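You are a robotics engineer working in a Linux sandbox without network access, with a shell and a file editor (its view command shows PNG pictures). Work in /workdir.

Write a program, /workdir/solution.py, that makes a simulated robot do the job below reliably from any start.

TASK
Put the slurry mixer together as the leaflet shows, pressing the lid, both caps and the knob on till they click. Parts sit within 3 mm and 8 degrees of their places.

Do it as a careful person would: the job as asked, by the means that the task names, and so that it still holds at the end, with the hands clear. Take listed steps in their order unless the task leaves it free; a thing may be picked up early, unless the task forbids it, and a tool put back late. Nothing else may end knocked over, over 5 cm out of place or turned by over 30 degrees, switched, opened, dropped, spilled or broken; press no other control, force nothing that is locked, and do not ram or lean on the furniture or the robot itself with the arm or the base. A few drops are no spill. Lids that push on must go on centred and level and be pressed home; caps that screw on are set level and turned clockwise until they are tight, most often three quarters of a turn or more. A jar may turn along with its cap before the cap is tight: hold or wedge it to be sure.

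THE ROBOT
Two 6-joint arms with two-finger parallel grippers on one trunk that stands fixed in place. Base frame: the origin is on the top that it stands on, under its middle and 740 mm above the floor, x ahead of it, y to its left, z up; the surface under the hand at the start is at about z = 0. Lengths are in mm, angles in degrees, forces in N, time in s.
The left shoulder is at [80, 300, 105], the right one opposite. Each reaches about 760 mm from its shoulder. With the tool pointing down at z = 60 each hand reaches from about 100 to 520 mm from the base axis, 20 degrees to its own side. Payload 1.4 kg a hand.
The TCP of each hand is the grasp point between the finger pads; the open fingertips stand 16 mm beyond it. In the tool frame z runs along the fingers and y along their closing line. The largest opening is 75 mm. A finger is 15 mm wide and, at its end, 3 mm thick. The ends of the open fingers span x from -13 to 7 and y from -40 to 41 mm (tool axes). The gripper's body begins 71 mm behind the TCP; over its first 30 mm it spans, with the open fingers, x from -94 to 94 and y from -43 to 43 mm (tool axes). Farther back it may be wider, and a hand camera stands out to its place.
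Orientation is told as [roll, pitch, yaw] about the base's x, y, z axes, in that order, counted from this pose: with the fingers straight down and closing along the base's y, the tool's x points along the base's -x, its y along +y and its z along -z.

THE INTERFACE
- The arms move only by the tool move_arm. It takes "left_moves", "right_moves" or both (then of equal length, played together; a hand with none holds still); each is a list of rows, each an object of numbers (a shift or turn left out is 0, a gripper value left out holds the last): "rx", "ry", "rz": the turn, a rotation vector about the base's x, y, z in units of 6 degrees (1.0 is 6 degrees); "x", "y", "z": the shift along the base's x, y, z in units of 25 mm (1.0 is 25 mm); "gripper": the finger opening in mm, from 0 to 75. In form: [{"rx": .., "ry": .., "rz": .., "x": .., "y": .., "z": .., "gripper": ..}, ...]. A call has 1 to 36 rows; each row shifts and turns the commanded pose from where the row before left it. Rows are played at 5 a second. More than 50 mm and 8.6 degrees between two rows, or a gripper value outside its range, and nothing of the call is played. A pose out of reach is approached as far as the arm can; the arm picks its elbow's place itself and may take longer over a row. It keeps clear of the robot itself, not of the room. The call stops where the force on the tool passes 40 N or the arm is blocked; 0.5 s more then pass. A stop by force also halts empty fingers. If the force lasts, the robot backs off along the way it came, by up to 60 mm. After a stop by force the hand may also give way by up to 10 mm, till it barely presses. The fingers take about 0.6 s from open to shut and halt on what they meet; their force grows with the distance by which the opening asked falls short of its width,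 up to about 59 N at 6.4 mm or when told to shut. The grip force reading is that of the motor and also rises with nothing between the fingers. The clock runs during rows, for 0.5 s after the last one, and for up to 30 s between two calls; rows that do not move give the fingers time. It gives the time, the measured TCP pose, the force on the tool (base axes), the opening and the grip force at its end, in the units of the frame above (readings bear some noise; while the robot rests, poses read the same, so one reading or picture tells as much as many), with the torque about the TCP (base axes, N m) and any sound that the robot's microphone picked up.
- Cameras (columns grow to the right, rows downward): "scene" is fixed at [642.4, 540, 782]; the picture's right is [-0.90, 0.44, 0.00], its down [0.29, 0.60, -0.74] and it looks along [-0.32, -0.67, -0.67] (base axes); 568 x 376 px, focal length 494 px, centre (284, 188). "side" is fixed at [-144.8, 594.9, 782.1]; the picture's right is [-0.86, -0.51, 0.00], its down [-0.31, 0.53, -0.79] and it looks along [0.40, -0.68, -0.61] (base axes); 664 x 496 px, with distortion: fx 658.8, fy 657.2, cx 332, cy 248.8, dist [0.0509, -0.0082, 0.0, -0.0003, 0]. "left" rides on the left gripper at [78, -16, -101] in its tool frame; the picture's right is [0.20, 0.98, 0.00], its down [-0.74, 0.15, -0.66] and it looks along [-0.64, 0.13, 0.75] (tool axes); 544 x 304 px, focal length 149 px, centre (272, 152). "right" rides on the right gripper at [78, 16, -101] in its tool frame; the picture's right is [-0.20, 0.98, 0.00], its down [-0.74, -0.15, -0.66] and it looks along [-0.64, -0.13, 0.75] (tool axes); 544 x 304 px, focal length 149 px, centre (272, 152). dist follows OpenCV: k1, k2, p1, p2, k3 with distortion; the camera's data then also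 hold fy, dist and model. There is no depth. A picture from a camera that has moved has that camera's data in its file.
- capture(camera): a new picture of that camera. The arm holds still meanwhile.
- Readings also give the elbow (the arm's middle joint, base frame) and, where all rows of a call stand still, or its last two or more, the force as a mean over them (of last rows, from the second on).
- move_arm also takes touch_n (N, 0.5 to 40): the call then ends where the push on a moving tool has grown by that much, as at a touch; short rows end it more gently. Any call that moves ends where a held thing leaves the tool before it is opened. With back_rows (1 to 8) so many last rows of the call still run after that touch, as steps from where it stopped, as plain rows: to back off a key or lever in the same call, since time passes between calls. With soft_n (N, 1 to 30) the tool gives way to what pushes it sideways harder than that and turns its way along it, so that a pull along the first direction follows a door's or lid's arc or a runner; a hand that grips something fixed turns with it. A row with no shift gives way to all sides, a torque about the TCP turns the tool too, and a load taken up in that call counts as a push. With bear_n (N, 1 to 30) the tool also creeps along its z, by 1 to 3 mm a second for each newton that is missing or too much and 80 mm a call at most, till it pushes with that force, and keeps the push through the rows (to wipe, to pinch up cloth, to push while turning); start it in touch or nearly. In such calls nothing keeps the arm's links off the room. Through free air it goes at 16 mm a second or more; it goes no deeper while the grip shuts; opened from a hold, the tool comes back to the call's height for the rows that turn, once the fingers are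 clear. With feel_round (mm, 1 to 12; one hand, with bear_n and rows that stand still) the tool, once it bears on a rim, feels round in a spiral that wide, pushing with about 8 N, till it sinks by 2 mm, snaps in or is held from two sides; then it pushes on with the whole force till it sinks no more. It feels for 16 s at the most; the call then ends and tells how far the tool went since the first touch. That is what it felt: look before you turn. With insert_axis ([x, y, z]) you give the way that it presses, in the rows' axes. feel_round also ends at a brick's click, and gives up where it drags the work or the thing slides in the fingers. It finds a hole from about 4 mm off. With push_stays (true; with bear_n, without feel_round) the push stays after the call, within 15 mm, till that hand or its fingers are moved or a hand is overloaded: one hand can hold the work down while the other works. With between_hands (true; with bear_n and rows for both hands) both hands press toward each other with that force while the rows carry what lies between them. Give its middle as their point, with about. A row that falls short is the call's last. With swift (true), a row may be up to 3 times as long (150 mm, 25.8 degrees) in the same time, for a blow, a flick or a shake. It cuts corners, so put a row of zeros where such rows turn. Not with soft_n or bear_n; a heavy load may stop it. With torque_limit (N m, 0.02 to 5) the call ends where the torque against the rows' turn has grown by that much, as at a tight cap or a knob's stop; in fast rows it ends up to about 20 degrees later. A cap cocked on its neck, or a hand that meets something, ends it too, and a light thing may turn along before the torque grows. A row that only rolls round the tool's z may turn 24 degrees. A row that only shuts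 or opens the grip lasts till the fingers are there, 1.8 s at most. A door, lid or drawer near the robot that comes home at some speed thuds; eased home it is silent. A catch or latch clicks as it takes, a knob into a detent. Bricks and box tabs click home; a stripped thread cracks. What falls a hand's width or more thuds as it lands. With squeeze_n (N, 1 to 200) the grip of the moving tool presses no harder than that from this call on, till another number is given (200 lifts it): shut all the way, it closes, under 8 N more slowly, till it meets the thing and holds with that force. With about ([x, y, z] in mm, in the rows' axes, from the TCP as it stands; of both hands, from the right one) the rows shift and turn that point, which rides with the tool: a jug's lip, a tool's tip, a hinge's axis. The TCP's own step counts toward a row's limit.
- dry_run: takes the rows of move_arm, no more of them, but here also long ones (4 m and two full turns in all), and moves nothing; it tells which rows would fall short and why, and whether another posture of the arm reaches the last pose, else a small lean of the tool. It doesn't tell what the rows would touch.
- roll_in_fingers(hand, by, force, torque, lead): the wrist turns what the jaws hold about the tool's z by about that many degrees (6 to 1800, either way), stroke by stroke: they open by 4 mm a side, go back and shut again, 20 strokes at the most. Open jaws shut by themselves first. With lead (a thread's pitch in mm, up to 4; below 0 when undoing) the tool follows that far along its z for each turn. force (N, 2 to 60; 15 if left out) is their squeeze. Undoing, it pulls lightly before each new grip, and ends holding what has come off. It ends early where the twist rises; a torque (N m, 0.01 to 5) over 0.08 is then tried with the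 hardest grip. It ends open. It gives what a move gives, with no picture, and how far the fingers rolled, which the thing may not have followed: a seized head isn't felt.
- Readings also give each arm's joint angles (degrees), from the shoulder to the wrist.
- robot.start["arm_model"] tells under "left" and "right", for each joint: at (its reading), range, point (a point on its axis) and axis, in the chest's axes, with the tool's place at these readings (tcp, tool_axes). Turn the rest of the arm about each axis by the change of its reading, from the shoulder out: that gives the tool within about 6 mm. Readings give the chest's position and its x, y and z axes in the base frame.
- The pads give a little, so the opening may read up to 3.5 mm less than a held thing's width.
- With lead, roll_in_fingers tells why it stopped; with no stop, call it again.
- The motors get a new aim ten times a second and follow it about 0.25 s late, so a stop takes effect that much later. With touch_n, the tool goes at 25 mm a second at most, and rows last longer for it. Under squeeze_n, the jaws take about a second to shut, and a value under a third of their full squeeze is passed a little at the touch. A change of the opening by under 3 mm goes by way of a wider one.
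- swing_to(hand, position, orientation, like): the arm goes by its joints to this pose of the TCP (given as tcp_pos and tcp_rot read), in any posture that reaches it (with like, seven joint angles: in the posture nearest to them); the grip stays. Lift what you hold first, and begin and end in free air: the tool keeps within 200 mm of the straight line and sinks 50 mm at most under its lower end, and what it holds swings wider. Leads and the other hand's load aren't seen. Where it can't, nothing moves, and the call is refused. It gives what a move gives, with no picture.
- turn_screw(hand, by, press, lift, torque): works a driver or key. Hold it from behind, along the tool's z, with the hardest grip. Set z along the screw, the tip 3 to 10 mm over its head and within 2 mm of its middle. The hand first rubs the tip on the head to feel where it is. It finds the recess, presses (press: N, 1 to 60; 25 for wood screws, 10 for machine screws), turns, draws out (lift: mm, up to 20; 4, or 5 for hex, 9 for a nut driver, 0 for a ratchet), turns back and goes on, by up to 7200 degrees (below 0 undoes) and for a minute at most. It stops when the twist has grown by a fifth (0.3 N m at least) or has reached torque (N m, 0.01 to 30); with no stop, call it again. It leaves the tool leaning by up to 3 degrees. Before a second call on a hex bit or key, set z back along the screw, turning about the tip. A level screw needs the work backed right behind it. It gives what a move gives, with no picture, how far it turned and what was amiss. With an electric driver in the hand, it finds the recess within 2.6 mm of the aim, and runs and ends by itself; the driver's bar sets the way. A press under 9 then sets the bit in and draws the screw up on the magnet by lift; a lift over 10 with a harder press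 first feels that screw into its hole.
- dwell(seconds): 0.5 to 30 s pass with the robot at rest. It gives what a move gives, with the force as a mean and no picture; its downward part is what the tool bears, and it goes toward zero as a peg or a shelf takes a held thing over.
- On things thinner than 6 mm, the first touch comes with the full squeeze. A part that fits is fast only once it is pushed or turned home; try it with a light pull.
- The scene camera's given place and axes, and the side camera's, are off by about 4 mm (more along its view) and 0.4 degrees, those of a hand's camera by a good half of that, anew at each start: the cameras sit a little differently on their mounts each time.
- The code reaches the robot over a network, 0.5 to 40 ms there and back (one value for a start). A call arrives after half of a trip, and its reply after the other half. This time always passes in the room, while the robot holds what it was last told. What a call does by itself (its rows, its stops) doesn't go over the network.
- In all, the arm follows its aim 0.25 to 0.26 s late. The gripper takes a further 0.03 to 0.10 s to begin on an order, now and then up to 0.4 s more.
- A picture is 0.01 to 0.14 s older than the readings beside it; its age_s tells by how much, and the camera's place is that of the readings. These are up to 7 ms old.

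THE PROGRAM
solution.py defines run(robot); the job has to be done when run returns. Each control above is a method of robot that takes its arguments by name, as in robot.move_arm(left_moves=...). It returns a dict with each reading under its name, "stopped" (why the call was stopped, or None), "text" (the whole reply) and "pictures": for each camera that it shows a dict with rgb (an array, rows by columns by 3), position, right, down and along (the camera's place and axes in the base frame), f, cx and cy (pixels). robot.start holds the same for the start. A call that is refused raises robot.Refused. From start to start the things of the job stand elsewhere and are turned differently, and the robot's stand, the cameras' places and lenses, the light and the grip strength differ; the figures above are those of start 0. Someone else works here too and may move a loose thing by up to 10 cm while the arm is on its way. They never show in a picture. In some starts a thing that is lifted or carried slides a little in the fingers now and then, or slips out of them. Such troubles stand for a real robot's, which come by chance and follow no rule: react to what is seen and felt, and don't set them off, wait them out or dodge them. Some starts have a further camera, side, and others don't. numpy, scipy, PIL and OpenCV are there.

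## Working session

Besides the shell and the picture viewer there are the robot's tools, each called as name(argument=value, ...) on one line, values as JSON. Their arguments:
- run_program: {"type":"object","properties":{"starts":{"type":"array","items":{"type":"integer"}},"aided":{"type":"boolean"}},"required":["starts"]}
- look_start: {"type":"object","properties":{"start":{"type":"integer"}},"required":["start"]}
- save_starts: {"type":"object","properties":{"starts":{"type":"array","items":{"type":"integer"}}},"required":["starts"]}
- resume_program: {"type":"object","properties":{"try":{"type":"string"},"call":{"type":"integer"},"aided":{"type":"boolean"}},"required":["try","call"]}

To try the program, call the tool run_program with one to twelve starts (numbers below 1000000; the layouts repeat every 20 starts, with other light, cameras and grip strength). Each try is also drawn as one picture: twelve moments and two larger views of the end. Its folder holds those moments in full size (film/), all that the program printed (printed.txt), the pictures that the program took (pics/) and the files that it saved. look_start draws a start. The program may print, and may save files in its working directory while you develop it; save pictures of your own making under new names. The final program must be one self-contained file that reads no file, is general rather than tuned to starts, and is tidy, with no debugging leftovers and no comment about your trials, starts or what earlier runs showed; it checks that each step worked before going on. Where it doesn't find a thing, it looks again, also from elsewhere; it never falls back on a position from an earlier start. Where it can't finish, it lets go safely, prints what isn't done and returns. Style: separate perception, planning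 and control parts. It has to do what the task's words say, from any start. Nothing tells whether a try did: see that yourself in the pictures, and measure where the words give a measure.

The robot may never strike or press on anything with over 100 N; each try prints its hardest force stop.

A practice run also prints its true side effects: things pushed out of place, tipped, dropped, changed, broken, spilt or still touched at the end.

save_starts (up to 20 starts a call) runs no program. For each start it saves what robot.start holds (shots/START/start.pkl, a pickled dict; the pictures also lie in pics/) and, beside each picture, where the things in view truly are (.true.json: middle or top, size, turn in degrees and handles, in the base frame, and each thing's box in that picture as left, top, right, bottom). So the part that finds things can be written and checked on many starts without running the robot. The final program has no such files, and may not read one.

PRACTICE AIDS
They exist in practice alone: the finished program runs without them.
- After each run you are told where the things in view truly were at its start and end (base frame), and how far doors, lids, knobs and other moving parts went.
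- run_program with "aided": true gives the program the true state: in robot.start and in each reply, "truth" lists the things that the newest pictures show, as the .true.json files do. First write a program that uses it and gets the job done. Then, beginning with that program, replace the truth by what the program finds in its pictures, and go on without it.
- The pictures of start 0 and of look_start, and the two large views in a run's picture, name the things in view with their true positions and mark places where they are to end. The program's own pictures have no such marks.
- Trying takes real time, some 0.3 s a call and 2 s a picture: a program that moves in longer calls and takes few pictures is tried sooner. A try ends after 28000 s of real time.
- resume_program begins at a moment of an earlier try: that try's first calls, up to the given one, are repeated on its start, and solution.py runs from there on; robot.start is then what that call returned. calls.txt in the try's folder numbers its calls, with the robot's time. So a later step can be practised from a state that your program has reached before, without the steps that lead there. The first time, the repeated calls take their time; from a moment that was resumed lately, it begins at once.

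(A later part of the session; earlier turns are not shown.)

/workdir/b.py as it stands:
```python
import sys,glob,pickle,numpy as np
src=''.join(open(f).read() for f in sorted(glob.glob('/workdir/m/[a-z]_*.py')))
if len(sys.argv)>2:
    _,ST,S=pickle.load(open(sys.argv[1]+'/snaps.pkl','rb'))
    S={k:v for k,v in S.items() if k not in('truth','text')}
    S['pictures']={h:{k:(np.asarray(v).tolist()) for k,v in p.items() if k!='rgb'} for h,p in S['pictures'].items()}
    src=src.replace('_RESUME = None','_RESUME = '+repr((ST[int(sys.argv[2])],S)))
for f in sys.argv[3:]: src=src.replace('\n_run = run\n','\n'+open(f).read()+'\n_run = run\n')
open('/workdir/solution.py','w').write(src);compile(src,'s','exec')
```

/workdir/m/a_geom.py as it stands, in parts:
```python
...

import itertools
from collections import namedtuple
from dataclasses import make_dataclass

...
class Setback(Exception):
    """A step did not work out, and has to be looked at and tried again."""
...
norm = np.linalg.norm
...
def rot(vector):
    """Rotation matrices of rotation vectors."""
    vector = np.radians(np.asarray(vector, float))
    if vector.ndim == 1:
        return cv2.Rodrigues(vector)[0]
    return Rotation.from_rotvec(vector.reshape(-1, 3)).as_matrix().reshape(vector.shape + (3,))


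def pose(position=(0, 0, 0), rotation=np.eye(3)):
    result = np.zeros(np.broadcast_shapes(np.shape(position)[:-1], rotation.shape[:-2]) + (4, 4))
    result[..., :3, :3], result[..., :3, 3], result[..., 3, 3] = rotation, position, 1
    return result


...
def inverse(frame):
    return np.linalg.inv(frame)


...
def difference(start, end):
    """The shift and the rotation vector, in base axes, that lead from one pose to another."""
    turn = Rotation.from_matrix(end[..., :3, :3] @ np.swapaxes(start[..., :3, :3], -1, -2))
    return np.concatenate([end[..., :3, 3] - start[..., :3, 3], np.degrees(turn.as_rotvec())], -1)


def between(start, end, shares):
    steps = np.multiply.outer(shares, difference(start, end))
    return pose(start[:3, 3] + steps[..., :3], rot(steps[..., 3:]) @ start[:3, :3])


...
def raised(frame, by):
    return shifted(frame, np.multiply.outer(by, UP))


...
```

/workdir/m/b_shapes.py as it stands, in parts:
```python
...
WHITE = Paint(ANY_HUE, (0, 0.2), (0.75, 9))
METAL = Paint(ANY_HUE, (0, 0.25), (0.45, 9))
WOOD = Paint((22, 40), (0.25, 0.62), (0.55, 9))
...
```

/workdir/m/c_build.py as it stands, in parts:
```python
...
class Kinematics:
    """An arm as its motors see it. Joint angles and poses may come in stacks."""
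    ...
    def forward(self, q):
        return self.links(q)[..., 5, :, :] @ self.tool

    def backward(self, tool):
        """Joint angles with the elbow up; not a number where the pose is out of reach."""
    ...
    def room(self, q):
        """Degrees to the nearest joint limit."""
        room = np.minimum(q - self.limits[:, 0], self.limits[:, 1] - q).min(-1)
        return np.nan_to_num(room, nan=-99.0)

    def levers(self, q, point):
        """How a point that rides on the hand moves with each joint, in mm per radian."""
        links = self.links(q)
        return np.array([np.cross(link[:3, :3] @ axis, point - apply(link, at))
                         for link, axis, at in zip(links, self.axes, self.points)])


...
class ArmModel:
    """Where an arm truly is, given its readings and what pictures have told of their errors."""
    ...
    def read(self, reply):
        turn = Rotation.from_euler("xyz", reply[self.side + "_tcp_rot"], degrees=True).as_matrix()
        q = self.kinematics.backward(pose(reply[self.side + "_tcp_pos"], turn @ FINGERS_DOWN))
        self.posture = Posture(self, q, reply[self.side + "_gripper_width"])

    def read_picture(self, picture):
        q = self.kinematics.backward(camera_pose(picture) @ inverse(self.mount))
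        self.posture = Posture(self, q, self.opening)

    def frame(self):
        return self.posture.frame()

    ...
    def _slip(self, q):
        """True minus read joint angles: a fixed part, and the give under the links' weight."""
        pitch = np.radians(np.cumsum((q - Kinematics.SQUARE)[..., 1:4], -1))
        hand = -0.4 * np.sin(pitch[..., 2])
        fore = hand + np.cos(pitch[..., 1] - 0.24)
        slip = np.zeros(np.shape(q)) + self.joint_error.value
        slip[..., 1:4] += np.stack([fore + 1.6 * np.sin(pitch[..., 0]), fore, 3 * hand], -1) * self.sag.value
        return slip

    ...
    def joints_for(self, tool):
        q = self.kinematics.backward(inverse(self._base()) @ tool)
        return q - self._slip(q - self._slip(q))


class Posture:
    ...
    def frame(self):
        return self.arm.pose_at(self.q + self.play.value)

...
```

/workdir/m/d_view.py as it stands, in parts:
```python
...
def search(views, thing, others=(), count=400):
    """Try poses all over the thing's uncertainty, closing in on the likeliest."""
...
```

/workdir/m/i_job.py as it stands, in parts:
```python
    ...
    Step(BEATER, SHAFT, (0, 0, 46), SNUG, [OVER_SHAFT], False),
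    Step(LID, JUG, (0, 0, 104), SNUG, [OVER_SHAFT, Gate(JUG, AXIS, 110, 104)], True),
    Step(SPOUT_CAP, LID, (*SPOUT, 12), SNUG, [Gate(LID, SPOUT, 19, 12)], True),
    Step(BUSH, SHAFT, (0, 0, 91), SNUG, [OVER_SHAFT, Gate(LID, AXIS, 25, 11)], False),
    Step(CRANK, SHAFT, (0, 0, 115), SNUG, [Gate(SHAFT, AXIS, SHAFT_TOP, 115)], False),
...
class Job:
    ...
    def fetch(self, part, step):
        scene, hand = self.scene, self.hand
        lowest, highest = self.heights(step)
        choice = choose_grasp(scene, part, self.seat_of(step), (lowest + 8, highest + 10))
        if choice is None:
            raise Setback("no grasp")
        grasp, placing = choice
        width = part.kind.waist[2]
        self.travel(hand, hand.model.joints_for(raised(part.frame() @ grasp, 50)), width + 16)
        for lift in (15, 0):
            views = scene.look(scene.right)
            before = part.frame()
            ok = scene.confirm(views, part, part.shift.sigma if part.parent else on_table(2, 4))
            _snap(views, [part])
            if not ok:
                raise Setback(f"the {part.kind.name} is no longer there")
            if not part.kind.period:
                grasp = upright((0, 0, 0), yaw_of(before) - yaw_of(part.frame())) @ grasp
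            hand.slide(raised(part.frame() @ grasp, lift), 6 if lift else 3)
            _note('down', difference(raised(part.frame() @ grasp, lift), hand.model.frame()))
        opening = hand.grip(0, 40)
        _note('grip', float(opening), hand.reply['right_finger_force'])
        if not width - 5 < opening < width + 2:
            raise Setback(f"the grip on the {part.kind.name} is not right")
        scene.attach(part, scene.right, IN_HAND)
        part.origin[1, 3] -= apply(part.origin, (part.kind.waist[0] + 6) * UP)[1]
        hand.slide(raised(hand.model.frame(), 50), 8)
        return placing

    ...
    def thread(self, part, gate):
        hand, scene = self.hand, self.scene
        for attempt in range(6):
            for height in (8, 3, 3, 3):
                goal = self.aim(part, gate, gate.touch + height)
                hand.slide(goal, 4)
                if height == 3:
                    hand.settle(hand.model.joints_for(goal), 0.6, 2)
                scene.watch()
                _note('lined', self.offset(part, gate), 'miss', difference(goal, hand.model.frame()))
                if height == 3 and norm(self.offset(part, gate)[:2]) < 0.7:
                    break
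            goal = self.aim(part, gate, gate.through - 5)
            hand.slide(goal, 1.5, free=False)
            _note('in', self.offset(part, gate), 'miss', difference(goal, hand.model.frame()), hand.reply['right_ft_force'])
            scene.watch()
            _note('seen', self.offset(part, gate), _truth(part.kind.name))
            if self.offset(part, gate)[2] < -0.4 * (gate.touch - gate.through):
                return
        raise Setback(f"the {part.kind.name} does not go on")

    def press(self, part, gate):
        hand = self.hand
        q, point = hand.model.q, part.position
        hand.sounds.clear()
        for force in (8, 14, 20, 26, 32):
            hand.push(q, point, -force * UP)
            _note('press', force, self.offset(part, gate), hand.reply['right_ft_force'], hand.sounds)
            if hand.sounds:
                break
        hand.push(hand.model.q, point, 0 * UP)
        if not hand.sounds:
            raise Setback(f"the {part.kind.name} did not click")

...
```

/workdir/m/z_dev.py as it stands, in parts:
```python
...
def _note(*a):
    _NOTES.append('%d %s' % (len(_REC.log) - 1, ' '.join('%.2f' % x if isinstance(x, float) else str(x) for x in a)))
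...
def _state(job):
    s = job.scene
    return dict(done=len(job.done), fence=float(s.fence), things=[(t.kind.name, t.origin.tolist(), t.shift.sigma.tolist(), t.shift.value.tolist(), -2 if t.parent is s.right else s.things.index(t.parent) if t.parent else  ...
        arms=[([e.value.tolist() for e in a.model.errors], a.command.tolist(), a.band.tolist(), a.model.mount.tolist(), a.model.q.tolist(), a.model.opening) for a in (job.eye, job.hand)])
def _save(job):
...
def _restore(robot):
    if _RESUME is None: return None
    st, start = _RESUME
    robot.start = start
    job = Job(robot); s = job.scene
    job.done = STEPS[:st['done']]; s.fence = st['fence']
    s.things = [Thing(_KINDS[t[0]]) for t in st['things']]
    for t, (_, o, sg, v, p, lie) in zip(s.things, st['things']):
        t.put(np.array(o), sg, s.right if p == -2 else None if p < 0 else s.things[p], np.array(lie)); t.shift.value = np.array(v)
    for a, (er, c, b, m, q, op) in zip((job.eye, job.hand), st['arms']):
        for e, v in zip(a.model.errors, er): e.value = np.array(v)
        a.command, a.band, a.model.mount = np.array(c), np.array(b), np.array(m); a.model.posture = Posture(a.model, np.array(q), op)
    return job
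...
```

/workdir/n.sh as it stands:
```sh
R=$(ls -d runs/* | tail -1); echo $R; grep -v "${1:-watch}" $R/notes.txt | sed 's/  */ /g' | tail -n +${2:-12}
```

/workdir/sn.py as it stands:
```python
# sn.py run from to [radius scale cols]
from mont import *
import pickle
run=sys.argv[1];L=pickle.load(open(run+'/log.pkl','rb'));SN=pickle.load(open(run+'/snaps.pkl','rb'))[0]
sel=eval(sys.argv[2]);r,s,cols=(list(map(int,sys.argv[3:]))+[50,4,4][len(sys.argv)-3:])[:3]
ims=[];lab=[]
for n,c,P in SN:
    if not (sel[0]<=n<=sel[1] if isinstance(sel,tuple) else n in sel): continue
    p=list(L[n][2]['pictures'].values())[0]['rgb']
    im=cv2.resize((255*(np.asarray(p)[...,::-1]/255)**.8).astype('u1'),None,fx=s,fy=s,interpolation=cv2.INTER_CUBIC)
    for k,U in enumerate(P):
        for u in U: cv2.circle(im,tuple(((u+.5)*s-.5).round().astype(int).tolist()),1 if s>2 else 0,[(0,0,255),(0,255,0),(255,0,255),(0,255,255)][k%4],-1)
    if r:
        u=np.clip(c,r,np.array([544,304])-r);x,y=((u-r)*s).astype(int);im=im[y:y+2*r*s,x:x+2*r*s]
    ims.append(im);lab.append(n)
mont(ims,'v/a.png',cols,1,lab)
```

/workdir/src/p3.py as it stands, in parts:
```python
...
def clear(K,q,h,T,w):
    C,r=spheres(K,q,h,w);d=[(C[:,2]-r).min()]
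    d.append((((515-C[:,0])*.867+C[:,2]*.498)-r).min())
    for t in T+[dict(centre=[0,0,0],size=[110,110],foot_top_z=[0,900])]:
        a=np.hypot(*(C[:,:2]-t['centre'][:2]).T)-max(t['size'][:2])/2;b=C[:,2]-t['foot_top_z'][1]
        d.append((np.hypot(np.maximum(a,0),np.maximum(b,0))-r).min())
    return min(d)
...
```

View /workdir/v/a.png

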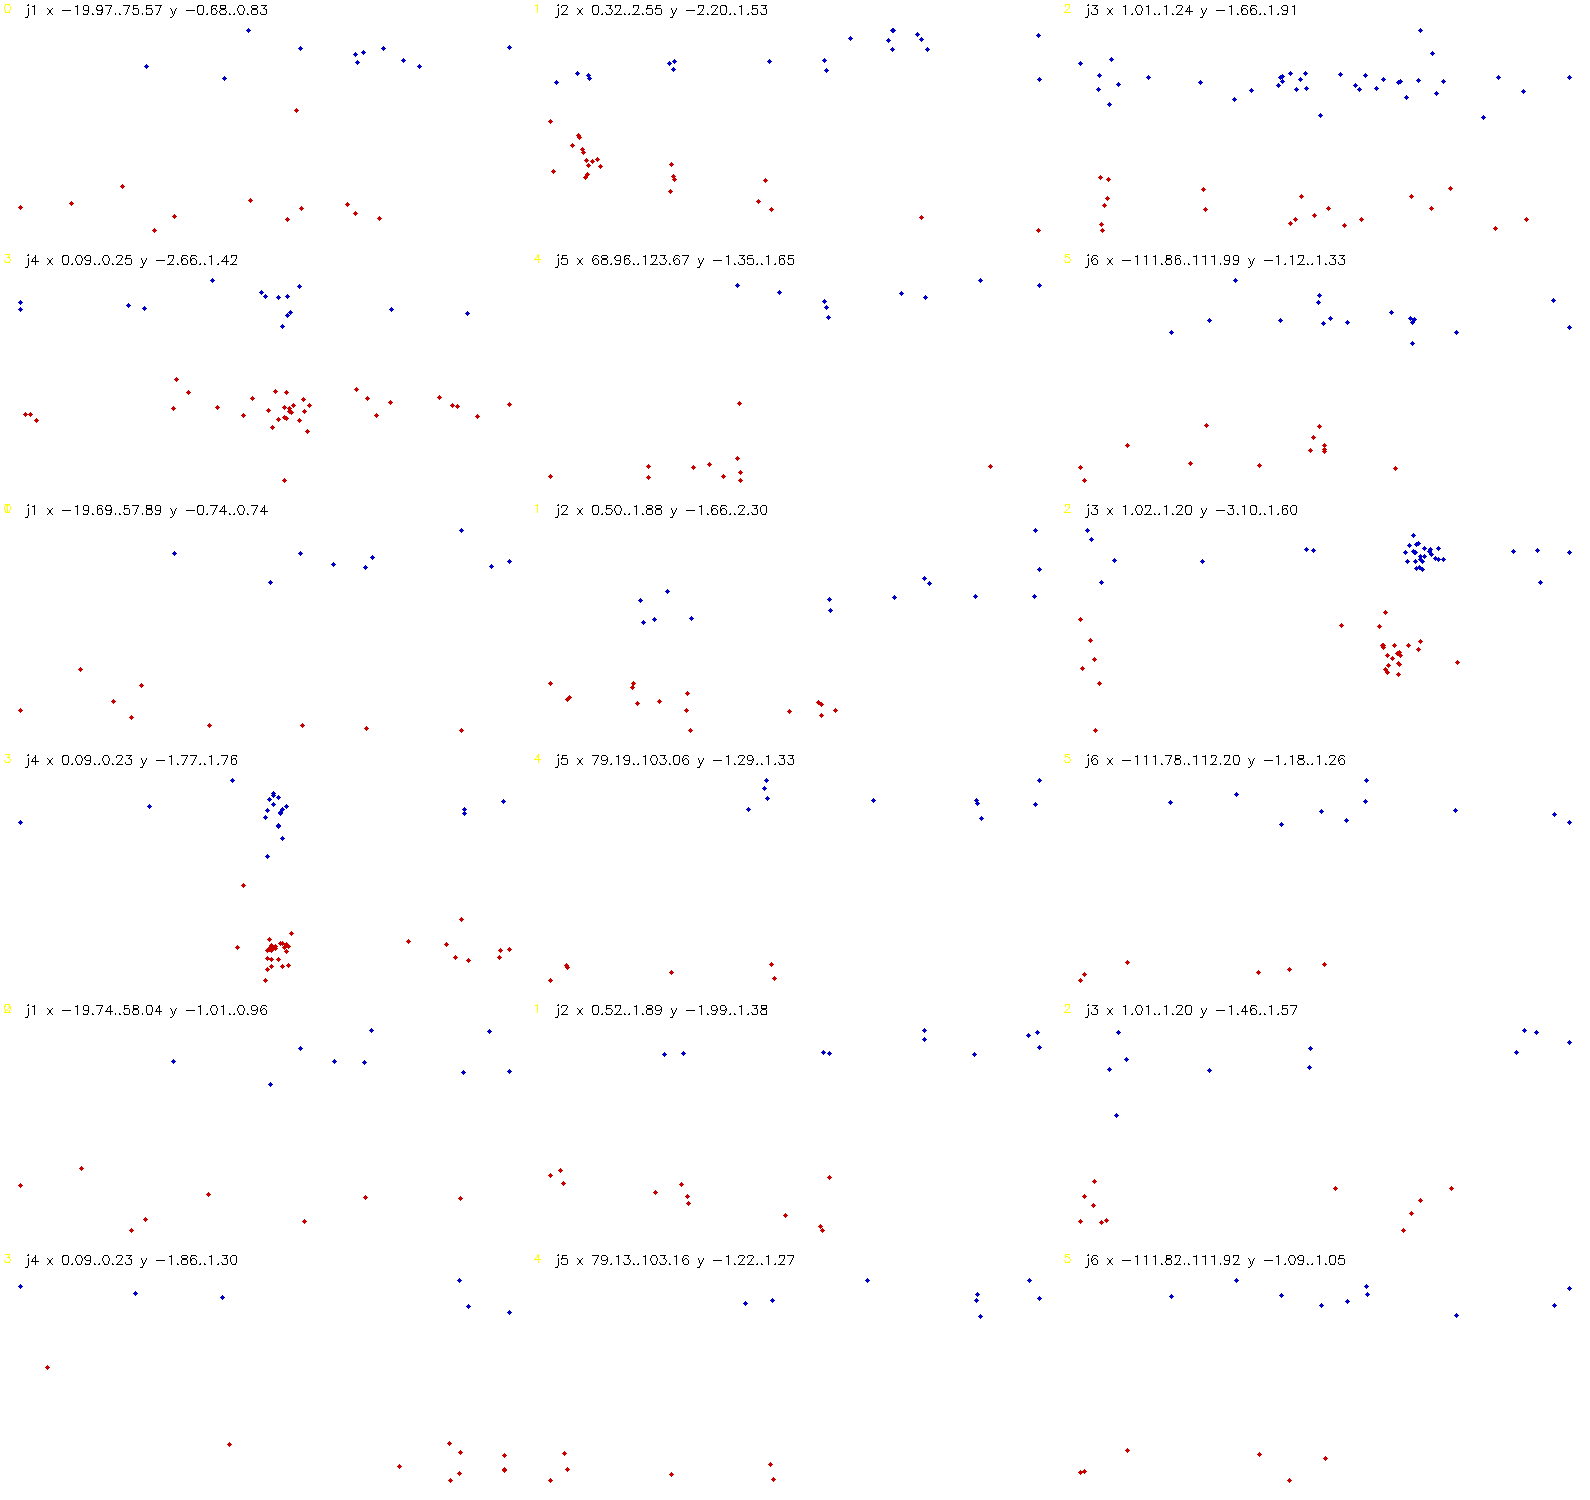

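```bash
cd /workdir && python3 - <<'E'
p='/workdir/m/c_build.py';s=open(p).read()
s=s.replace('''    def levers(self, q, point):''','''    def loads(self, q):
        """The links' weight on shoulder, elbow and wrist, in units of about that on a level forearm."""
        pitch = np.radians(np.cumsum((q - self.SQUARE)[..., 1:4], -1))
        hand = -0.4 * np.sin(pitch[..., 2])
        fore = hand + np.cos(pitch[..., 1] - 0.24)
        return np.stack([fore + 1.6 * np.sin(pitch[..., 0]), fore, hand], -1)

    def levers(self, q, point):''')
s=s.replace('''        pitch = np.radians(np.cumsum((q - Kinematics.SQUARE)[..., 1:4], -1))
        hand = -0.4 * np.sin(pitch[..., 2])
        fore = hand + np.cos(pitch[..., 1] - 0.24)
        slip = np''','''        slip = np''').replace("np.stack([fore + 1.6 * np.sin(pitch[..., 0]), fore, 3 * hand], -1) * self.sag.value","self.kinematics.loads(q) * (1, 1, 3) * self.sag.value")
open(p,'w').write(s)
p='/workdir/m/z_dev.py';s=open(p).read()
s=s.replace("a.command.tolist(), a.band.tolist()","a.aim.tolist(), [a.band.tolist(), a.middle.tolist()]").replace("a.command, a.band, a.model.mount =","a.aim, (a.band, a.middle), a.model.mount =")
open(p,'w').write(s)
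E
cat > m/h_control.py <<'E'
# ======================================================================
# Control: moving an arm whose joints stick
# ======================================================================

class Arm:
    """Drives one arm along paths of joint angles.

    A joint only moves once its command leads it by a band of about a degree. The driver
    keeps track of the command, learns the bands and leads each joint by its own.
    """

    ROWS = 36
    ROW_KEYS = ("x", "y", "z", "rx", "ry", "rz")
    ROW_UNITS = np.array([25, 25, 25, 6, 6, 6.0])
    STIFFNESS = np.array([80, 80, 80, 10, 10, 10]) * 1000.0     # N mm per radian

    def __init__(self, robot, model):
        self.robot, self.model, self.side = robot, model, model.side
        self.kinematics = model.kinematics
        self.aim = self.kinematics.forward(model.q)
        self.band = np.array([0.5, 1.2, 1.1, 1.15, 1.15, 0.85])
        self.middle = np.array([0.0, -0.15, -0.1, 0.0, 0.0, 0.0])
        self.reply = robot.start
        self.clicks = 0

    @property
    def command(self):
        return self.kinematics.backward(self.aim)

    def _bands(self, q):
        bands = np.zeros(np.shape(q)) + self.band
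        bands[..., 1] *= 0.48 + 0.39 * abs(self.kinematics.loads(q)[..., 0])
        return bands

    def _rows(self, commands):
        """Rows that lead through these commands, rounded as the robot does, and the aim after each."""
        aim, rows, aims = self.aim, [], []
        for goal in self.kinematics.forward(np.clip(commands, *(self.kinematics.limits + (0.7, -0.7)).T)):
            pieces = int(max(norm(difference(aim, goal).reshape(2, 3), axis=1) / (45, 8))) + 1
            for left in range(pieces, 0, -1):
                step = difference(aim, goal) / left
                step = np.r_[step[:3].round(1), step[3:].round(2)]
                aim = pose(aim[:3, 3] + step[:3], rot(step[3:]) @ aim[:3, :3])
                rows.append(dict(zip(self.ROW_KEYS, (step / self.ROW_UNITS).tolist())))
                aims.append(aim)
        return rows, aims

    def play(self, commands, opening=None, **options):
        rows, aims = self._rows(commands)
        if opening is not None:
            rows[0]["gripper"] = float(opening)
        for first in range(0, len(rows), self.ROWS):
            part = rows[first:first + self.ROWS]
            self.reply = self.robot.move_arm(**{self.side + "_moves": part}, **options)
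            self.model.read(self.reply)
            self.aim = aims[first + len(part) - 1]
            self.clicks += bool(re.search("heard:.*(snap|click)", self.reply["text"]))
            if self.reply["stopped"] or "out of reach" in self.reply["text"]:
                self.aim = self.kinematics.forward(self.model.q)
                raise Setback(self.reply["stopped"] or f"the {self.side} arm fell short")

    def allows(self, path):
        """Whether the robot itself would let the arm take this path."""
        picks = np.linspace(0, len(path) - 1, min(len(path), self.ROWS)).round().astype(int)
        poses = np.r_[[self.aim], self.kinematics.forward(path[picks])]
        rows = [dict(zip(self.ROW_KEYS, step))
                for step in (difference(poses[:-1], poses[1:]) / self.ROW_UNITS).tolist()]
        return "fall short" not in self.robot.dry_run(**{self.side + "_moves": rows})["text"]

    def glide(self, path, pace=22.0, opening=None, free=True):
        """Follow a path from where the arm is, by pace mm a row at most, gently at both ends."""
        path = np.array([self.model.q, *path])
        steps = difference(*(self.kinematics.forward(part) for part in (path[:-1], path[1:])))
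        lengths = np.max([norm(steps[:, :3], axis=1), 4 * norm(steps[:, 3:], axis=1),
                          2 * abs(np.diff(path, axis=0)).max(1)], 0)
        way = np.r_[0, np.cumsum(lengths + 1e-9)]
        count = int(way[-1] / pace) + 5
        speeds = np.min([np.arange(1, count + 1) / 3, np.arange(count, 0, -1) / 5, np.ones(count)], 0)
        marks = np.r_[0, np.cumsum(speeds)] / speeds.sum() * way[-1]
        goals = np.array([np.interp(marks, way, joint) for joint in path.T]).T
        leads = np.clip(np.diff(goals, axis=0) / speeds[:, None] * speeds.sum() / 0.25, -1, 1)
        commands = list(goals[1:] + self.middle + leads * self._bands(goals[1:]))
        self.play(commands + commands[-1:] * 3 + [path[-1] + self.middle], opening)
        telling = free & (abs(path[-1] - path[0]) > 1.5) & (abs(leads[-1]) == 1)
        short = telling * np.clip(path[-1] - self.model.q, -0.8, 0.8)
        self.middle += 0.15 * short
        self.band += 0.12 * short * leads[-1]

    def slide(self, frames, pace=6.0, opening=None, free=True):
        """Move the hand in straight lines through these poses."""
        frames = [self.model.frame(), *np.reshape(frames, (-1, 4, 4))]
        poses = np.concatenate([between(a, b, np.linspace(0, 1, 9)[1:]) for a, b in zip(frames, frames[1:])])
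        path = self.model.joints_for(poses)
        if self.kinematics.room(path).min() < 1:
            raise Setback("the way is out of the arm's reach")
        self.glide(path, pace, opening, free)

    def settle(self, frame, within, tries=3):
        """Come to rest exactly at a pose close by, by shaking the joints about it less and less."""
        q = self.model.joints_for(frame)
        swings = np.linspace(1.6, 0.45, 32) * (-1) ** (np.arange(32) // 2)
        for _ in range(tries):
            if norm(difference(frame, self.model.frame())[:3] * (1, 1, 0.6)) < within:
                break
            self.play(q + self.middle + np.outer([0, *swings, 0], self._bands(q) * (1.1, 1, -1, 1, 1, 1)))
            self.middle += 0.5 * np.clip(q - self.model.q, -1, 1)
            _note('  settle', difference(frame, self.model.frame()))

    def push(self, q, point, force, rows=6):
        """Bear on what the hand meets at posture q, with a force at this point."""
        goal = q + self.middle + np.degrees(self.kinematics.levers(q, point) @ force / self.STIFFNESS)
        self.play([*np.linspace(self.command, goal, rows + 1)[1:], *[goal] * 3])

    def grip(self, opening, force=200):
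        self.play([self.command] * 4, opening, squeeze_n=force)
        return self.model.opening


E
python3 - <<'E'
p='/workdir/m/a_geom.py';s=open(p).read()
s=s.replace("import itertools\n","import itertools\nimport re\n");open(p,'w').write(s)
p='/workdir/m/i_job.py';s=open(p).read()
s=s.replace('''                hand.slide(goal, 4)
                if height == 3:
                    hand.settle(hand.model.joints_for(goal), 0.6, 2)
''','''                if norm(difference(goal, hand.model.frame())) > 3:
                    hand.slide(goal, 4)
                if height == 3:
                    hand.settle(goal, 0.7)
''').replace("[:2]) < 0.7:","[:2]) < 1.0:")
s=s.replace('''            _note('down', difference(raised(part.frame() @ grasp, lift), hand.model.frame()))
''','''            _note('down', difference(raised(part.frame() @ grasp, lift), hand.model.frame()))
            hand.settle(raised(part.frame() @ grasp, lift), 1.5)
''').replace("(0, 0, 104)","(0, 0, 103)").replace("110, 104)","110, 103)").replace("hand.sounds.clear()","hand.clicks = 0").replace("hand.sounds","hand.clicks")
open(p,'w').write(s)
E
python3 b.py
```

```text
(no output)
```

run_program(starts=[0], aided=true)

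```text
start 0: the program crashed; ended at 846 s after 328 calls; force stops 0; side effects: none; picture: runs/014_start0/film.png
truly, at the start (base frame, mm): mixer jug middle [241.0, -196.0, 55.0], turned -107.0 degrees; square shaft middle [465.0, 19.0, 81.0], turned -84.0 degrees; wire beater middle [136.0, -25.0, 15.0], turned -157.0 degrees; beater spacer middle [467.0, 116.0, 6.0], turned 41.0 degrees; wire beater middle [367.0, 26.0, 15.0], turned -46.0 degrees; shaft bush middle [455.0, -137.0, 12.0], turned 134.0 degrees; mixer crank middle [376.0, -103.0, 12.0], turned 79.0 degrees; mixer lid middle [398.0, -235.0, 13.0], turned -73.0 degrees; shaft cap middle [497.0, -213.0, 8.0], turned -129.0 degrees; crank knob middle [235.0, -33.0, 14.0], turned -84.0 degrees; spout cap middle [491.0, -321.0, 8.0], turned 17.0 degrees; broccoli crown middle [386.0, 279.0, 29.0], turned -146.0 degrees; broccoli crown middle [386.0, 207.0, 29.0], turned -99.0 degrees; pineapple chunk middle [312.0, 279.0, 18.0], turned -177.0 degrees; pineapple chunk middle [313.0, 206.0, 18.0], turned -130.0 degrees; vegetable board middle [314.0, 207.0, 5.0], turned -90.0 degrees
truly, at the end (base frame, mm): mixer jug middle [241.0, -196.0, 55.0], turned -107.0 degrees; square shaft middle [247.0, -177.0, 83.0], turned -16.0 degrees; wire beater middle [246.0, -177.0, 43.0], turned 164.0 degrees; beater spacer middle [247.0, -176.0, 65.0], turned 73.0 degrees; wire beater middle [247.0, -176.0, 85.0], turned -16.0 degrees; shaft bush middle [247.0, -177.0, 126.0], turned 164.0 degrees; mixer crank middle [376.0, -103.0, 12.0], turned 79.0 degrees; mixer lid middle [247.0, -177.0, 115.0], turned -106.0 degrees; shaft cap middle [497.0, -213.0, 8.0], turned -129.0 degrees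; crank knob middle [235.0, -33.0, 14.0], turned -84.0 degrees; spout cap middle [214.0, -167.0, 123.0], turned 30.0 degrees; shaft stand middle [463.0, 17.0, 11.0], turned -84.0 degrees; pineapple chunk middle [312.0, 279.0, 18.0], turned -177.0 degrees; broccoli crown middle [386.0, 279.0, 29.0], turned -146.0 degrees; mushroom cap middle [242.0, 279.0, 21.0], turned 121.0 degrees; pineapple chunk middle [313.0, 206.0, 18.0], turned -130.0 degrees
Traceback (most recent call last):
  File "solution.py", line 1533, in run
    try: _run(_REC)
         ~~~~^^^^^^
  File "solution.py", line 1475, in run
    job.carry_out(step)
    ~~~~~~~~~~~~~^^^^^^
  File "solution.py", line 1465, in carry_out
    self.place(part, step, self.fetch(part, step))
                           ~~~~~~~~~~^^^^^^^^^^^^
  File "solution.py", line 1357, in fetch
    raise Setback(f"the {part.kind.name} is no longer there")
<run_path>.Setback: the crank is no longer there
```

```bash
cd /workdir && sh n.sh "watch\|confirm"
```

```text
runs/014_start0
44 SAVE 0 cpu 49
44 grasp shaft 19.95 17.46 tilt 45 [ 46. 27. 75. 39. 117. 30.] [ 13. -32. 127. 58. 53. -52.]
48 down [-0.62 1.02 -1.43 -0.09 0.14 0.09]
50 down [-1.3 0.14 -2.42 -0.27 0.36 0.07]
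51 settle [ 0.1 -0.35 -1.84 -0.19 0.16 0.05]
52 grip 7.50 44.00
63 lined [1.62 0.37 8.13] miss [-0.9 -1.53 -0.01 -0.22 -0.18 -0.09]
65 settle [-0.1 -1.88 -1.02 -0.47 0.05 -0.39]
66 settle [-0.89 0.07 -0.49 -0.13 0.18 0.11]
67 settle [ 0.51 -0.13 0.29 -0.09 -0.05 -0.1 ]
69 lined [0.14 1.59 3.51] miss [ 0.94 -0.8 0.1 0.03 -0.21 -0.17]
70 settle [-0.54 -0.76 -1.15 -0.2 0.38 -0.06]
71 settle [-0.43 -0.25 -1.35 0.08 0.23 0.07]
72 settle [ 0.55 0.88 0.66 0.03 -0.27 0.09]
74 lined [-0.86 2.58 3.12] miss [ 0.98 0.57 0.9 0.14 -0.4 0.06]
75 settle [-0.3 -0.4 0.45 0.06 0.05 -0.2 ]
77 lined [ 0.19 -0.27 3.57] miss [ 0.14 -0.64 0.58 0.13 -0.11 -0.22]
78 in [ -0.12 -1.05 -18.18] miss [-1.1 0.33 4.82 0.02 -0.06 0.17] [0.7, -1.3, 3.1]
80 seen [ 0.25 0.14 -18.18] [([247.0, -177.0, 83.0], -16.0, 0, [6.0, 159.0])]
84 placed shaft 0.63 [([247.0, -177.0, 83.0], -16.0, 0, [6.0, 159.0])] [([241.0, -196.0, 55.0], -107.0, 0, [0.0, 110.0])]
87 SAVE 1 cpu 51
87 grasp beater 25.16 22.74 tilt 25 [ 76. -8. 133. 29. 91. 0.] [ 35. -26. 126. 54. 90. -2.]
91 down [-1.32 1.43 0.79 0.35 0.27 0.15]
92 settle [-0.43 1.04 0.58 0.41 0.07 0.17]
94 down [ 0.12 1.71 0.63 0.32 0.17 -0.04]
95 settle [-0.38 0.8 0.65 0.11 0.15 0.22]
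96 grip 16.80 35.20
106 lined [-0.3 0.07 8.42] miss [ 0.03 -0.25 0.76 -0.01 0.01 -0.18]
109 lined [-0.1 -0.07 3.96] miss [-0.06 -0.2 0.55 0.24 -0.22 -0.21]
110 in [ -0.14 -0. -20.46] miss [-0.13 -0.24 0.52 0.17 -0.13 -0.11] [-1.2, -0.4, -1.5]
112 seen [ -0.15 -0.19 -20.47] [([247.0, -177.0, 154.0], 165.0, 0, [138.0, 169.0]), ([367.0, 26.0, 15.0], -46.0, 0, [0.0, 30.0])]
117 placed beater 0.18 [([247.0, -177.0, 43.0], 164.0, 0, [28.0, 59.0]), ([367.0, 26.0, 15.0], -46.0, 0, [0.0, 30.0])] [([241.0, -196.0, 55.0], -107.0, 0, [0.0, 110.0])]
119 SAVE 2 cpu 53
119 grasp spacer 24.27 20.65 tilt 30 [47. 56. 48. 44. 92. 3.] [ 24. -24. 126. 58. 68. -47.]
123 down [-1.17 -0.45 -5.65 -0.37 0.61 -0.06]
124 settle [ 0.43 1.81 3. 0.51 -0.34 0.06]
125 settle [-0.07 0.28 -2.11 -0.16 0.13 -0.05]
127 down [-1.09 0.53 -1.71 -0.16 0.12 -0. ]
128 settle [ 0.78 0.09 3.05 0.25 -0.18 -0.05]
129 settle [-1.51 -0.46 -1.48 -0.22 0.2 -0. ]
130 settle [-0.42 -0.25 -0.42 -0.02 -0.02 -0. ]
131 grip 16.20 35.10
141 lined [-0.71 0.74 9.13] miss [ 0.87 -0.56 1.34 0.17 -0.51 -0.15]
143 settle [ 0.09 -0.14 0.83 -0.12 -0.08 0.19]
145 lined [0.75 0.87 3.85] miss [ 0.49 -0.49 0.9 -0.03 -0.25 0.12]
146 settle [ 1.11 -0.41 0.63 -0. -0.15 -0.16]
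147 settle [ 0.22 -0.12 0.31 0.09 -0.18 -0.16]
149 lined [0.24 0.53 3.58] miss [ 0.54 -0.79 0.38 0.16 -0.32 -0.17]
150 in [ 0.1 -0.34 -20.56] miss [-0.41 -0.06 0.41 0.19 -0.17 -0.02] [-0.2, 0.0, -0.9]
152 seen [ 0.14 0.52 -20.15] [([247.0, -178.0, 145.0], 72.0, 0, [139.0, 151.0])]
157 placed spacer 0.67 [([247.0, -176.0, 65.0], 73.0, 0, [59.0, 71.0])] [([241.0, -196.0, 55.0], -107.0, 0, [0.0, 110.0])]
159 SAVE 3 cpu 54
159 grasp beater 23.31 22.92 tilt 25 [ 51. 30. 87. 43. 108. 41.] [ 35. -26. 126. 54. 90. -1.]
163 down [-0.14 0.57 1.77 0.34 -0.15 0.08]
165 down [-0.99 0.81 1.7 0.15 -0.07 0.19]
166 settle [-0.1 0.12 1.02 0.06 -0.08 -0.05]
167 grip 16.80 35.20
177 lined [ 0.02 -0.6 8.34] miss [-0.23 -0.31 0.49 0.08 -0.26 -0.14]
179 settle [-1.02 -0.49 0.46 -0.02 -0.02 0.22]
180 settle [-0.32 0.01 0.26 0.11 -0.05 0.06]
182 lined [0.54 0.04 3.63] miss [-0.37 -0.19 0.44 0.06 -0.19 0.05]
183 in [ 0.03 -0.41 -22.03] miss [-0.46 -0.01 -1.05 0.15 -0.1 0.01] [0.3, -0.9, -0.2]
185 seen [ 0.17 -0.28 -22.12] [([247.0, -177.0, 43.0], 164.0, 0, [28.0, 59.0]), ([247.0, -177.0, 152.0], -16.0, 0, [137.0, 168.0])]
190 placed beater 0.47 [([246.0, -177.0, 43.0], 164.0, 0, [28.0, 59.0]), ([247.0, -176.0, 85.0], -16.0, 0, [70.0, 101.0])] [([241.0, -196.0, 55.0], -107.0, 0, [0.0, 110.0])]
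192 SAVE 4 cpu 56
192 grasp lid 22.70 25.16 tilt 25 [ 6. 12. 113. 43. 69. -62.] [ 34. -25. 121. 59. 90. -1.]
196 down [ 1.2 0.36 0.99 -0.07 -0.04 -0.22]
198 down [ 1.55 0.7 1.3 -0.04 -0.24 0.16]
199 settle [ 0.26 0.34 -0.28 0.12 -0.11 -0.06]
200 grip 27.60 34.80
210 lined [ 1.74 -0.49 8.54] miss [-0.6 -0.24 0.59 0.05 0.21 0.1 ]
212 settle [-1.37 -0.22 0. -0.13 0.2 0.18]
213 settle [-0.38 -0.99 -0.62 -0.08 -0.01 0.04]
214 settle [-0.06 0.46 -0.52 -0.1 -0.01 -0.06]
216 lined [ 1.08 -0.82 2.88] miss [-0.24 0.02 -0.34 -0.08 -0.07 -0.02]
217 settle [ 0.57 -0.17 -0.74 -0.09 0.22 -0.14]
218 settle [ 0.17 0.13 -0.06 0.03 0.05 0.16]
220 lined [0.75 0.13 3.03] miss [ 0.09 -0.21 0.21 0.01 -0.05 0.1 ]
221 in [ 0.05 0.21 -20.4 ] miss [ 0.14 0.14 0.58 0.13 -0.18 -0. ] [0.6, 0.8, -0.7]
223 seen [ 0.87 0.54 -20.23] [([247.0, -176.0, 151.0], -106.0, 0, [138.0, 165.0])]
226 lined [0.38 0.56 7.74] miss [ 0.21 -0.62 -0.59 0.2 -0.32 -0.39]
228 settle [ 0.4 -0.01 -0.25 -0.03 0.1 -0. ]
230 lined [0.89 0.4 2.5 ] miss [ 0.13 -0.39 -0.34 -0.02 0.01 0.04]
231 in [-0.4 0.02 -6.17] miss [-0.13 0.4 5.74 0.76 -0.79 0.12] [-1.4, -0.7, 2.8]
233 seen [-0.43 0.36 -6.02] [([247.0, -177.0, 116.0], -106.0, 1, [103.0, 130.0])]
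234 press 8 [-0.33 -0.89 -6.81] [1.7, -0.3, 5.6] 0
235 press 14 [ 0.69 -1.69 -7.69] [0.7, 1.3, 11.7] 0
236 TEXT heard: snap
236 press 20 [ 1.96 -3.36 -9.66] [1.6, 2.6, 15.0] 1
241 placed lid 0.70 [([247.0, -177.0, 115.0], -106.0, 0, [102.0, 128.0])] [([241.0, -196.0, 55.0], -107.0, 0, [0.0, 110.0])]
243 SAVE 5 cpu 60
243 grasp spout cap 25.13 21.42 tilt 25 [ -3. 24. 101. 29. 90. -3.] [ 47. -28. 121. 64. 104. 31.]
247 down [ 0.9 0.69 0.1 0.14 -0.08 0.14]
249 down [ 1.4 0.39 2.79 0.14 -0.48 0.14]
250 settle [ 0.9 0.18 0.5 -0.14 -0.17 -0.08]
251 grip 19.80 34.60
262 lined [1.61 0.55 9.56] miss [-0.74 -0.58 1.63 0.31 -0.23 0.33]
265 lined [0.38 0.08 2.84] miss [-0.27 -0.56 0.19 -0.07 -0.12 -0.01]
266 in [-0.75 0.22 -6.61] miss [ 0.19 0.32 5.31 0.77 -0.71 0.3 ] [0.2, -2.1, 3.3]
268 seen [-0.37 0.47 -6.24] [([214.0, -167.0, 124.0], 30.0, 1, [116.0, 132.0])]
269 press 8 [-0.35 0.21 -6.77] [1.0, 1.0, 7.0] 0
270 press 14 [ 0.6 -0.75 -7.78] [0.2, 1.1, 10.0] 0
271 TEXT heard: snap
271 press 20 [ 1.51 -2.27 -10.26] [1.4, 1.7, 16.1] 1
276 placed spout cap 0.71 [([214.0, -167.0, 123.0], 30.0, 0, [115.0, 130.0])] [([241.0, -196.0, 55.0], -107.0, 0, [0.0, 110.0])]
278 SAVE 6 cpu 62
278 grasp bush 24.23 24.80 tilt 25 [ 25. 23. 99. 33. 100. 19.] [ 34. -25. 117. 61. 90. -3.]
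282 down [ 0.91 0.11 1.36 0.09 -0.26 0.04]
284 down [-0.02 0.69 0.99 0.11 -0.26 0.19]
285 grip 23.70 35.80
295 lined [-0.88 -0.56 9.01] miss [ 0.22 -0.1 1.01 0.29 -0.18 -0.2 ]
297 settle [-0.15 0.06 0.88 0.16 -0.37 0.04]
299 lined [0.83 0.92 4.29] miss [-0.19 -0.56 1.07 0.15 -0.45 0.05]
300 settle [-0.01 -0.48 0.66 0.14 0.02 -0.01]
302 lined [ 1.05 -0.2 3.82] miss [-0.1 -0.66 0.84 0.11 -0.08 -0.02]
303 settle [ 0.25 0.03 0.43 0.08 -0. -0.05]
305 lined [-0.25 0.48 3.62] miss [ 0.13 -0.27 0.46 0.05 -0.14 -0.09]
306 in [ 0.62 -0.42 -21.7 ] miss [-0.65 -0.45 -0.71 -0.03 -0.13 -0.03] [-0.9, -0.2, -1.4]
308 seen [ -0.06 -0.6 -21.5 ] [([246.0, -177.0, 149.0], 165.0, 1, [137.0, 161.0])]
310 lined [-0.02 -0.57 9.91] miss [ 0.03 -0.15 2.01 0.5 0.73 0.57]
312 settle [-0.03 0.24 -0.53 -0.04 0.1 -0.06]
314 lined [-0.05 -0.04 2.15] miss [-0.3 0.02 -0.55 -0.02 -0.02 -0.11]
315 in [ -0.53 -0.2 -13.09] miss [-0.4 0.25 5.81 0.49 -0.69 0.11] [-1.5, -2.2, 3.9]
317 seen [ 0.77 -0.34 -12.34] [([247.0, -177.0, 127.0], 164.0, 2, [114.0, 139.0])]
321 placed bush 0.73 [([247.0, -177.0, 126.0], 164.0, 0, [115.0, 138.0])] [([241.0, -196.0, 55.0], -107.0, 0, [0.0, 110.0])]
323 SAVE 7 cpu 66
323 grasp crank 12.23 16.26 tilt -20 [ 42. 42. 78. 74. 105. -43.] [ 9. -23. 119. 77. 72. 109.]
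327 down [-0.85 -0.03 -0.08 -0. 0.15 0.12]
328 END cpu 67
```

```bash
cd /workdir && tail -8 runs/014_start0/notes.txt; cat > t18.py <<'E'
from lib import *
L=pickle.load(open(sys.argv[1]+'/log.pkl','rb'));m=ArmModel(L[0][2],'right');K=m.kinematics;D=[];prev=None
for name,kw,o in L[1:]:
    if name=='move_arm': m.read(o);q=m.q
    if name=='capture' and kw['camera']=='right':
        m.read_picture(o['pictures']['right']);D.append(difference(np.eye(4),inverse(K.forward(q))@K.forward(m.q)));p=o['pictures']['right']
print(np.mean(D,0),np.std(D,0));print({k:v for k,v in p.items() if k!='rgb'});print(o['text'])
E
python3 t18.py runs/014_start0; python3 sn.py runs/014_start0 320,330 60 5 3
```

```text
321 placed bush 0.73 [([247.0, -177.0, 126.0], 164.0, 0, [115.0, 138.0])] [([241.0, -196.0, 55.0], -107.0, 0, [0.0, 110.0])]
323 SAVE 7 cpu 66
323 grasp crank 12.23 16.26 tilt -20 [ 42.  42.  78.  74. 105. -43.] [  9. -23. 119.  77.  72. 109.]
326 confirm crank 0.49 [-2.23  0.63  0.   -0.   -0.    1.56]
327 down [-0.85 -0.03 -0.08 -0.    0.15  0.12]
328 confirm crank 0.21 [ 0.96  1.12 -0.    0.   -0.    6.36]
328 confirm crank 0.21 [ 0.9   1.09  0.    0.   -0.    6.43]
328 END cpu 67
[ 0.27 -0.26 -0.26  0.08 -0.08 -0.02] [0.27 0.31 0.16 0.05 0.04 0.03]
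{'position': array([ 351.2, -156.3,  155.3]), 'right': array([-0.97,  0.21, -0.09]), 'down': array([0.16, 0.91, 0.37]), 'along': array([ 0.16,  0.35, -0.92]), 'f': 149.2, 'cx': 272.0, 'cy': 152.0, 'age_s': 0.09}
taken
```

View /workdir/v/a.png

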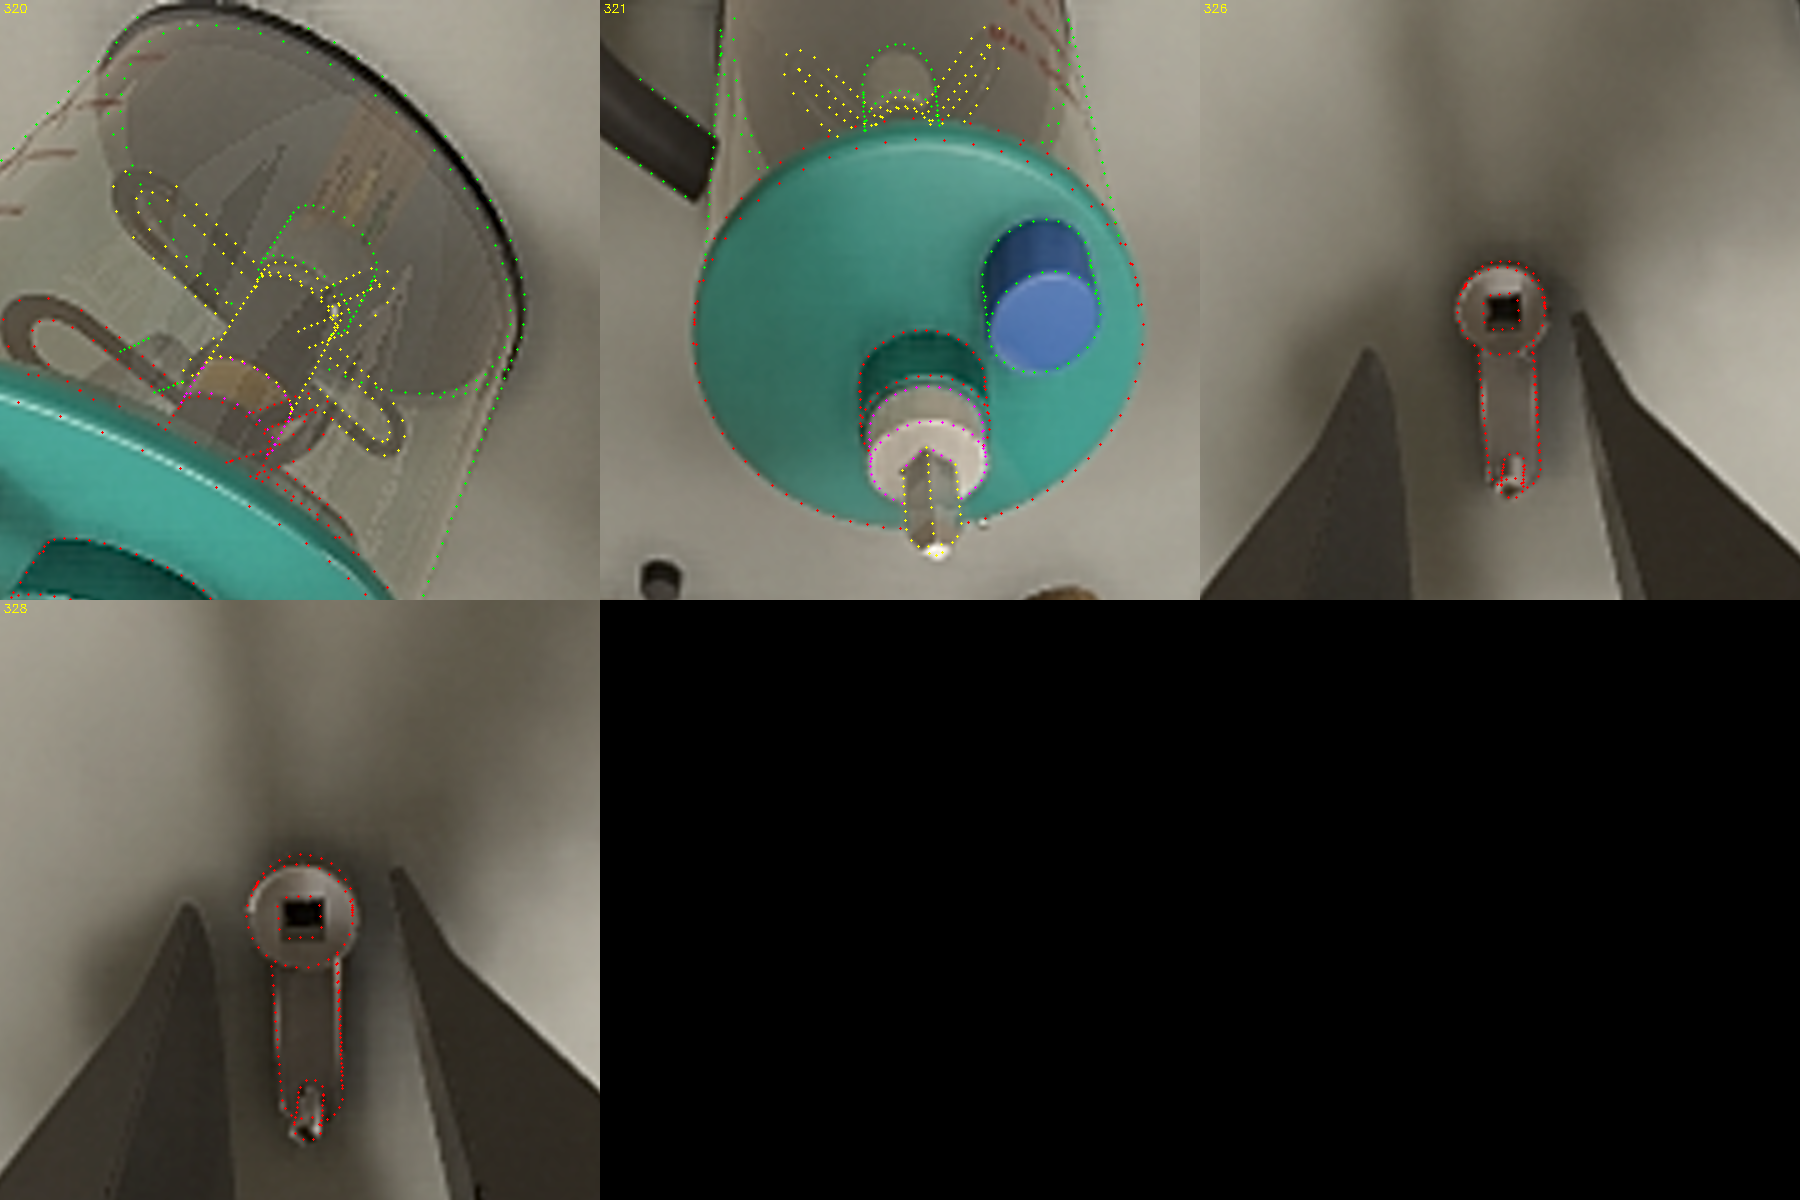

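```bash
cd /workdir && sed -i 's/METAL = Paint(ANY_HUE, (0, 0.25), (0.45, 9))/METAL = Paint(ANY_HUE, (0, 0.3), (0.2, 9))/' m/b_shapes.py && sed -i 's/(0, 0, 103)/(0, 0, 102.5)/; s/110, 103)/110, 102.5)/; s/(\*SPOUT, 12)/(*SPOUT, 12.5)/; s/SPOUT, 19, 12)/SPOUT, 19, 12.5)/; s/AXIS, 25, 11)/AXIS, 25, 12)/' m/i_job.py && python3 b.py runs/014_start0 323
```

```text
(no output)
```

resume_program(try="014_start0", call=323, aided=true)

```text
start 0: the program ran to its end; ended at 1090 s after 106 calls; force stops 0; side effects: none; picture: runs/015_start0/film.png
truly, at the start (base frame, mm): mixer jug middle [241.0, -196.0, 55.0], turned -107.0 degrees; square shaft middle [465.0, 19.0, 81.0], turned -84.0 degrees; wire beater middle [136.0, -25.0, 15.0], turned -157.0 degrees; beater spacer middle [467.0, 116.0, 6.0], turned 41.0 degrees; wire beater middle [367.0, 26.0, 15.0], turned -46.0 degrees; shaft bush middle [455.0, -137.0, 12.0], turned 134.0 degrees; mixer crank middle [376.0, -103.0, 12.0], turned 79.0 degrees; mixer lid middle [398.0, -235.0, 13.0], turned -73.0 degrees; shaft cap middle [497.0, -213.0, 8.0], turned -129.0 degrees; crank knob middle [235.0, -33.0, 14.0], turned -84.0 degrees; spout cap middle [491.0, -321.0, 8.0], turned 17.0 degrees; broccoli crown middle [386.0, 279.0, 29.0], turned -146.0 degrees; broccoli crown middle [386.0, 207.0, 29.0], turned -99.0 degrees; pineapple chunk middle [312.0, 279.0, 18.0], turned -177.0 degrees; pineapple chunk middle [313.0, 206.0, 18.0], turned -130.0 degrees; vegetable board middle [314.0, 207.0, 5.0], turned -90.0 degrees
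truly, at the end (base frame, mm): mixer jug middle [241.0, -196.0, 55.0], turned -107.0 degrees; wire beater middle [247.0, -176.0, 43.0], turned 161.0 degrees; wire beater middle [247.0, -176.0, 85.0], turned -19.0 degrees; shaft bush middle [247.0, -177.0, 126.0], turned 163.0 degrees; mixer crank middle [242.0, -196.0, 150.0], turned -108.0 degrees; mixer lid middle [247.0, -177.0, 115.0], turned -106.0 degrees; shaft cap middle [247.0, -176.0, 158.0], turned -107.0 degrees; crank knob middle [234.0, -217.0, 160.0], turned -115.0 degrees; spout cap middle [214.0, -167.0, 123.0], turned 30.0 degrees; pineapple chunk middle [312.0, 279.0, 18.0], turned -177.0 degrees; broccoli crown middle [386.0, 279.0, 29.0], turned -146.0 degrees; mushroom cap middle [242.0, 279.0, 21.0], turned 121.0 degrees; pineapple chunk middle [313.0, 206.0, 18.0], turned -130.0 degrees; broccoli crown middle [386.0, 207.0, 29.0], turned -99.0 degrees; mushroom cap middle [242.0, 207.0, 21.0], turned 168.0 degrees; vegetable board middle [314.0, 207.0, 5.0], turned -90.0 degrees
```

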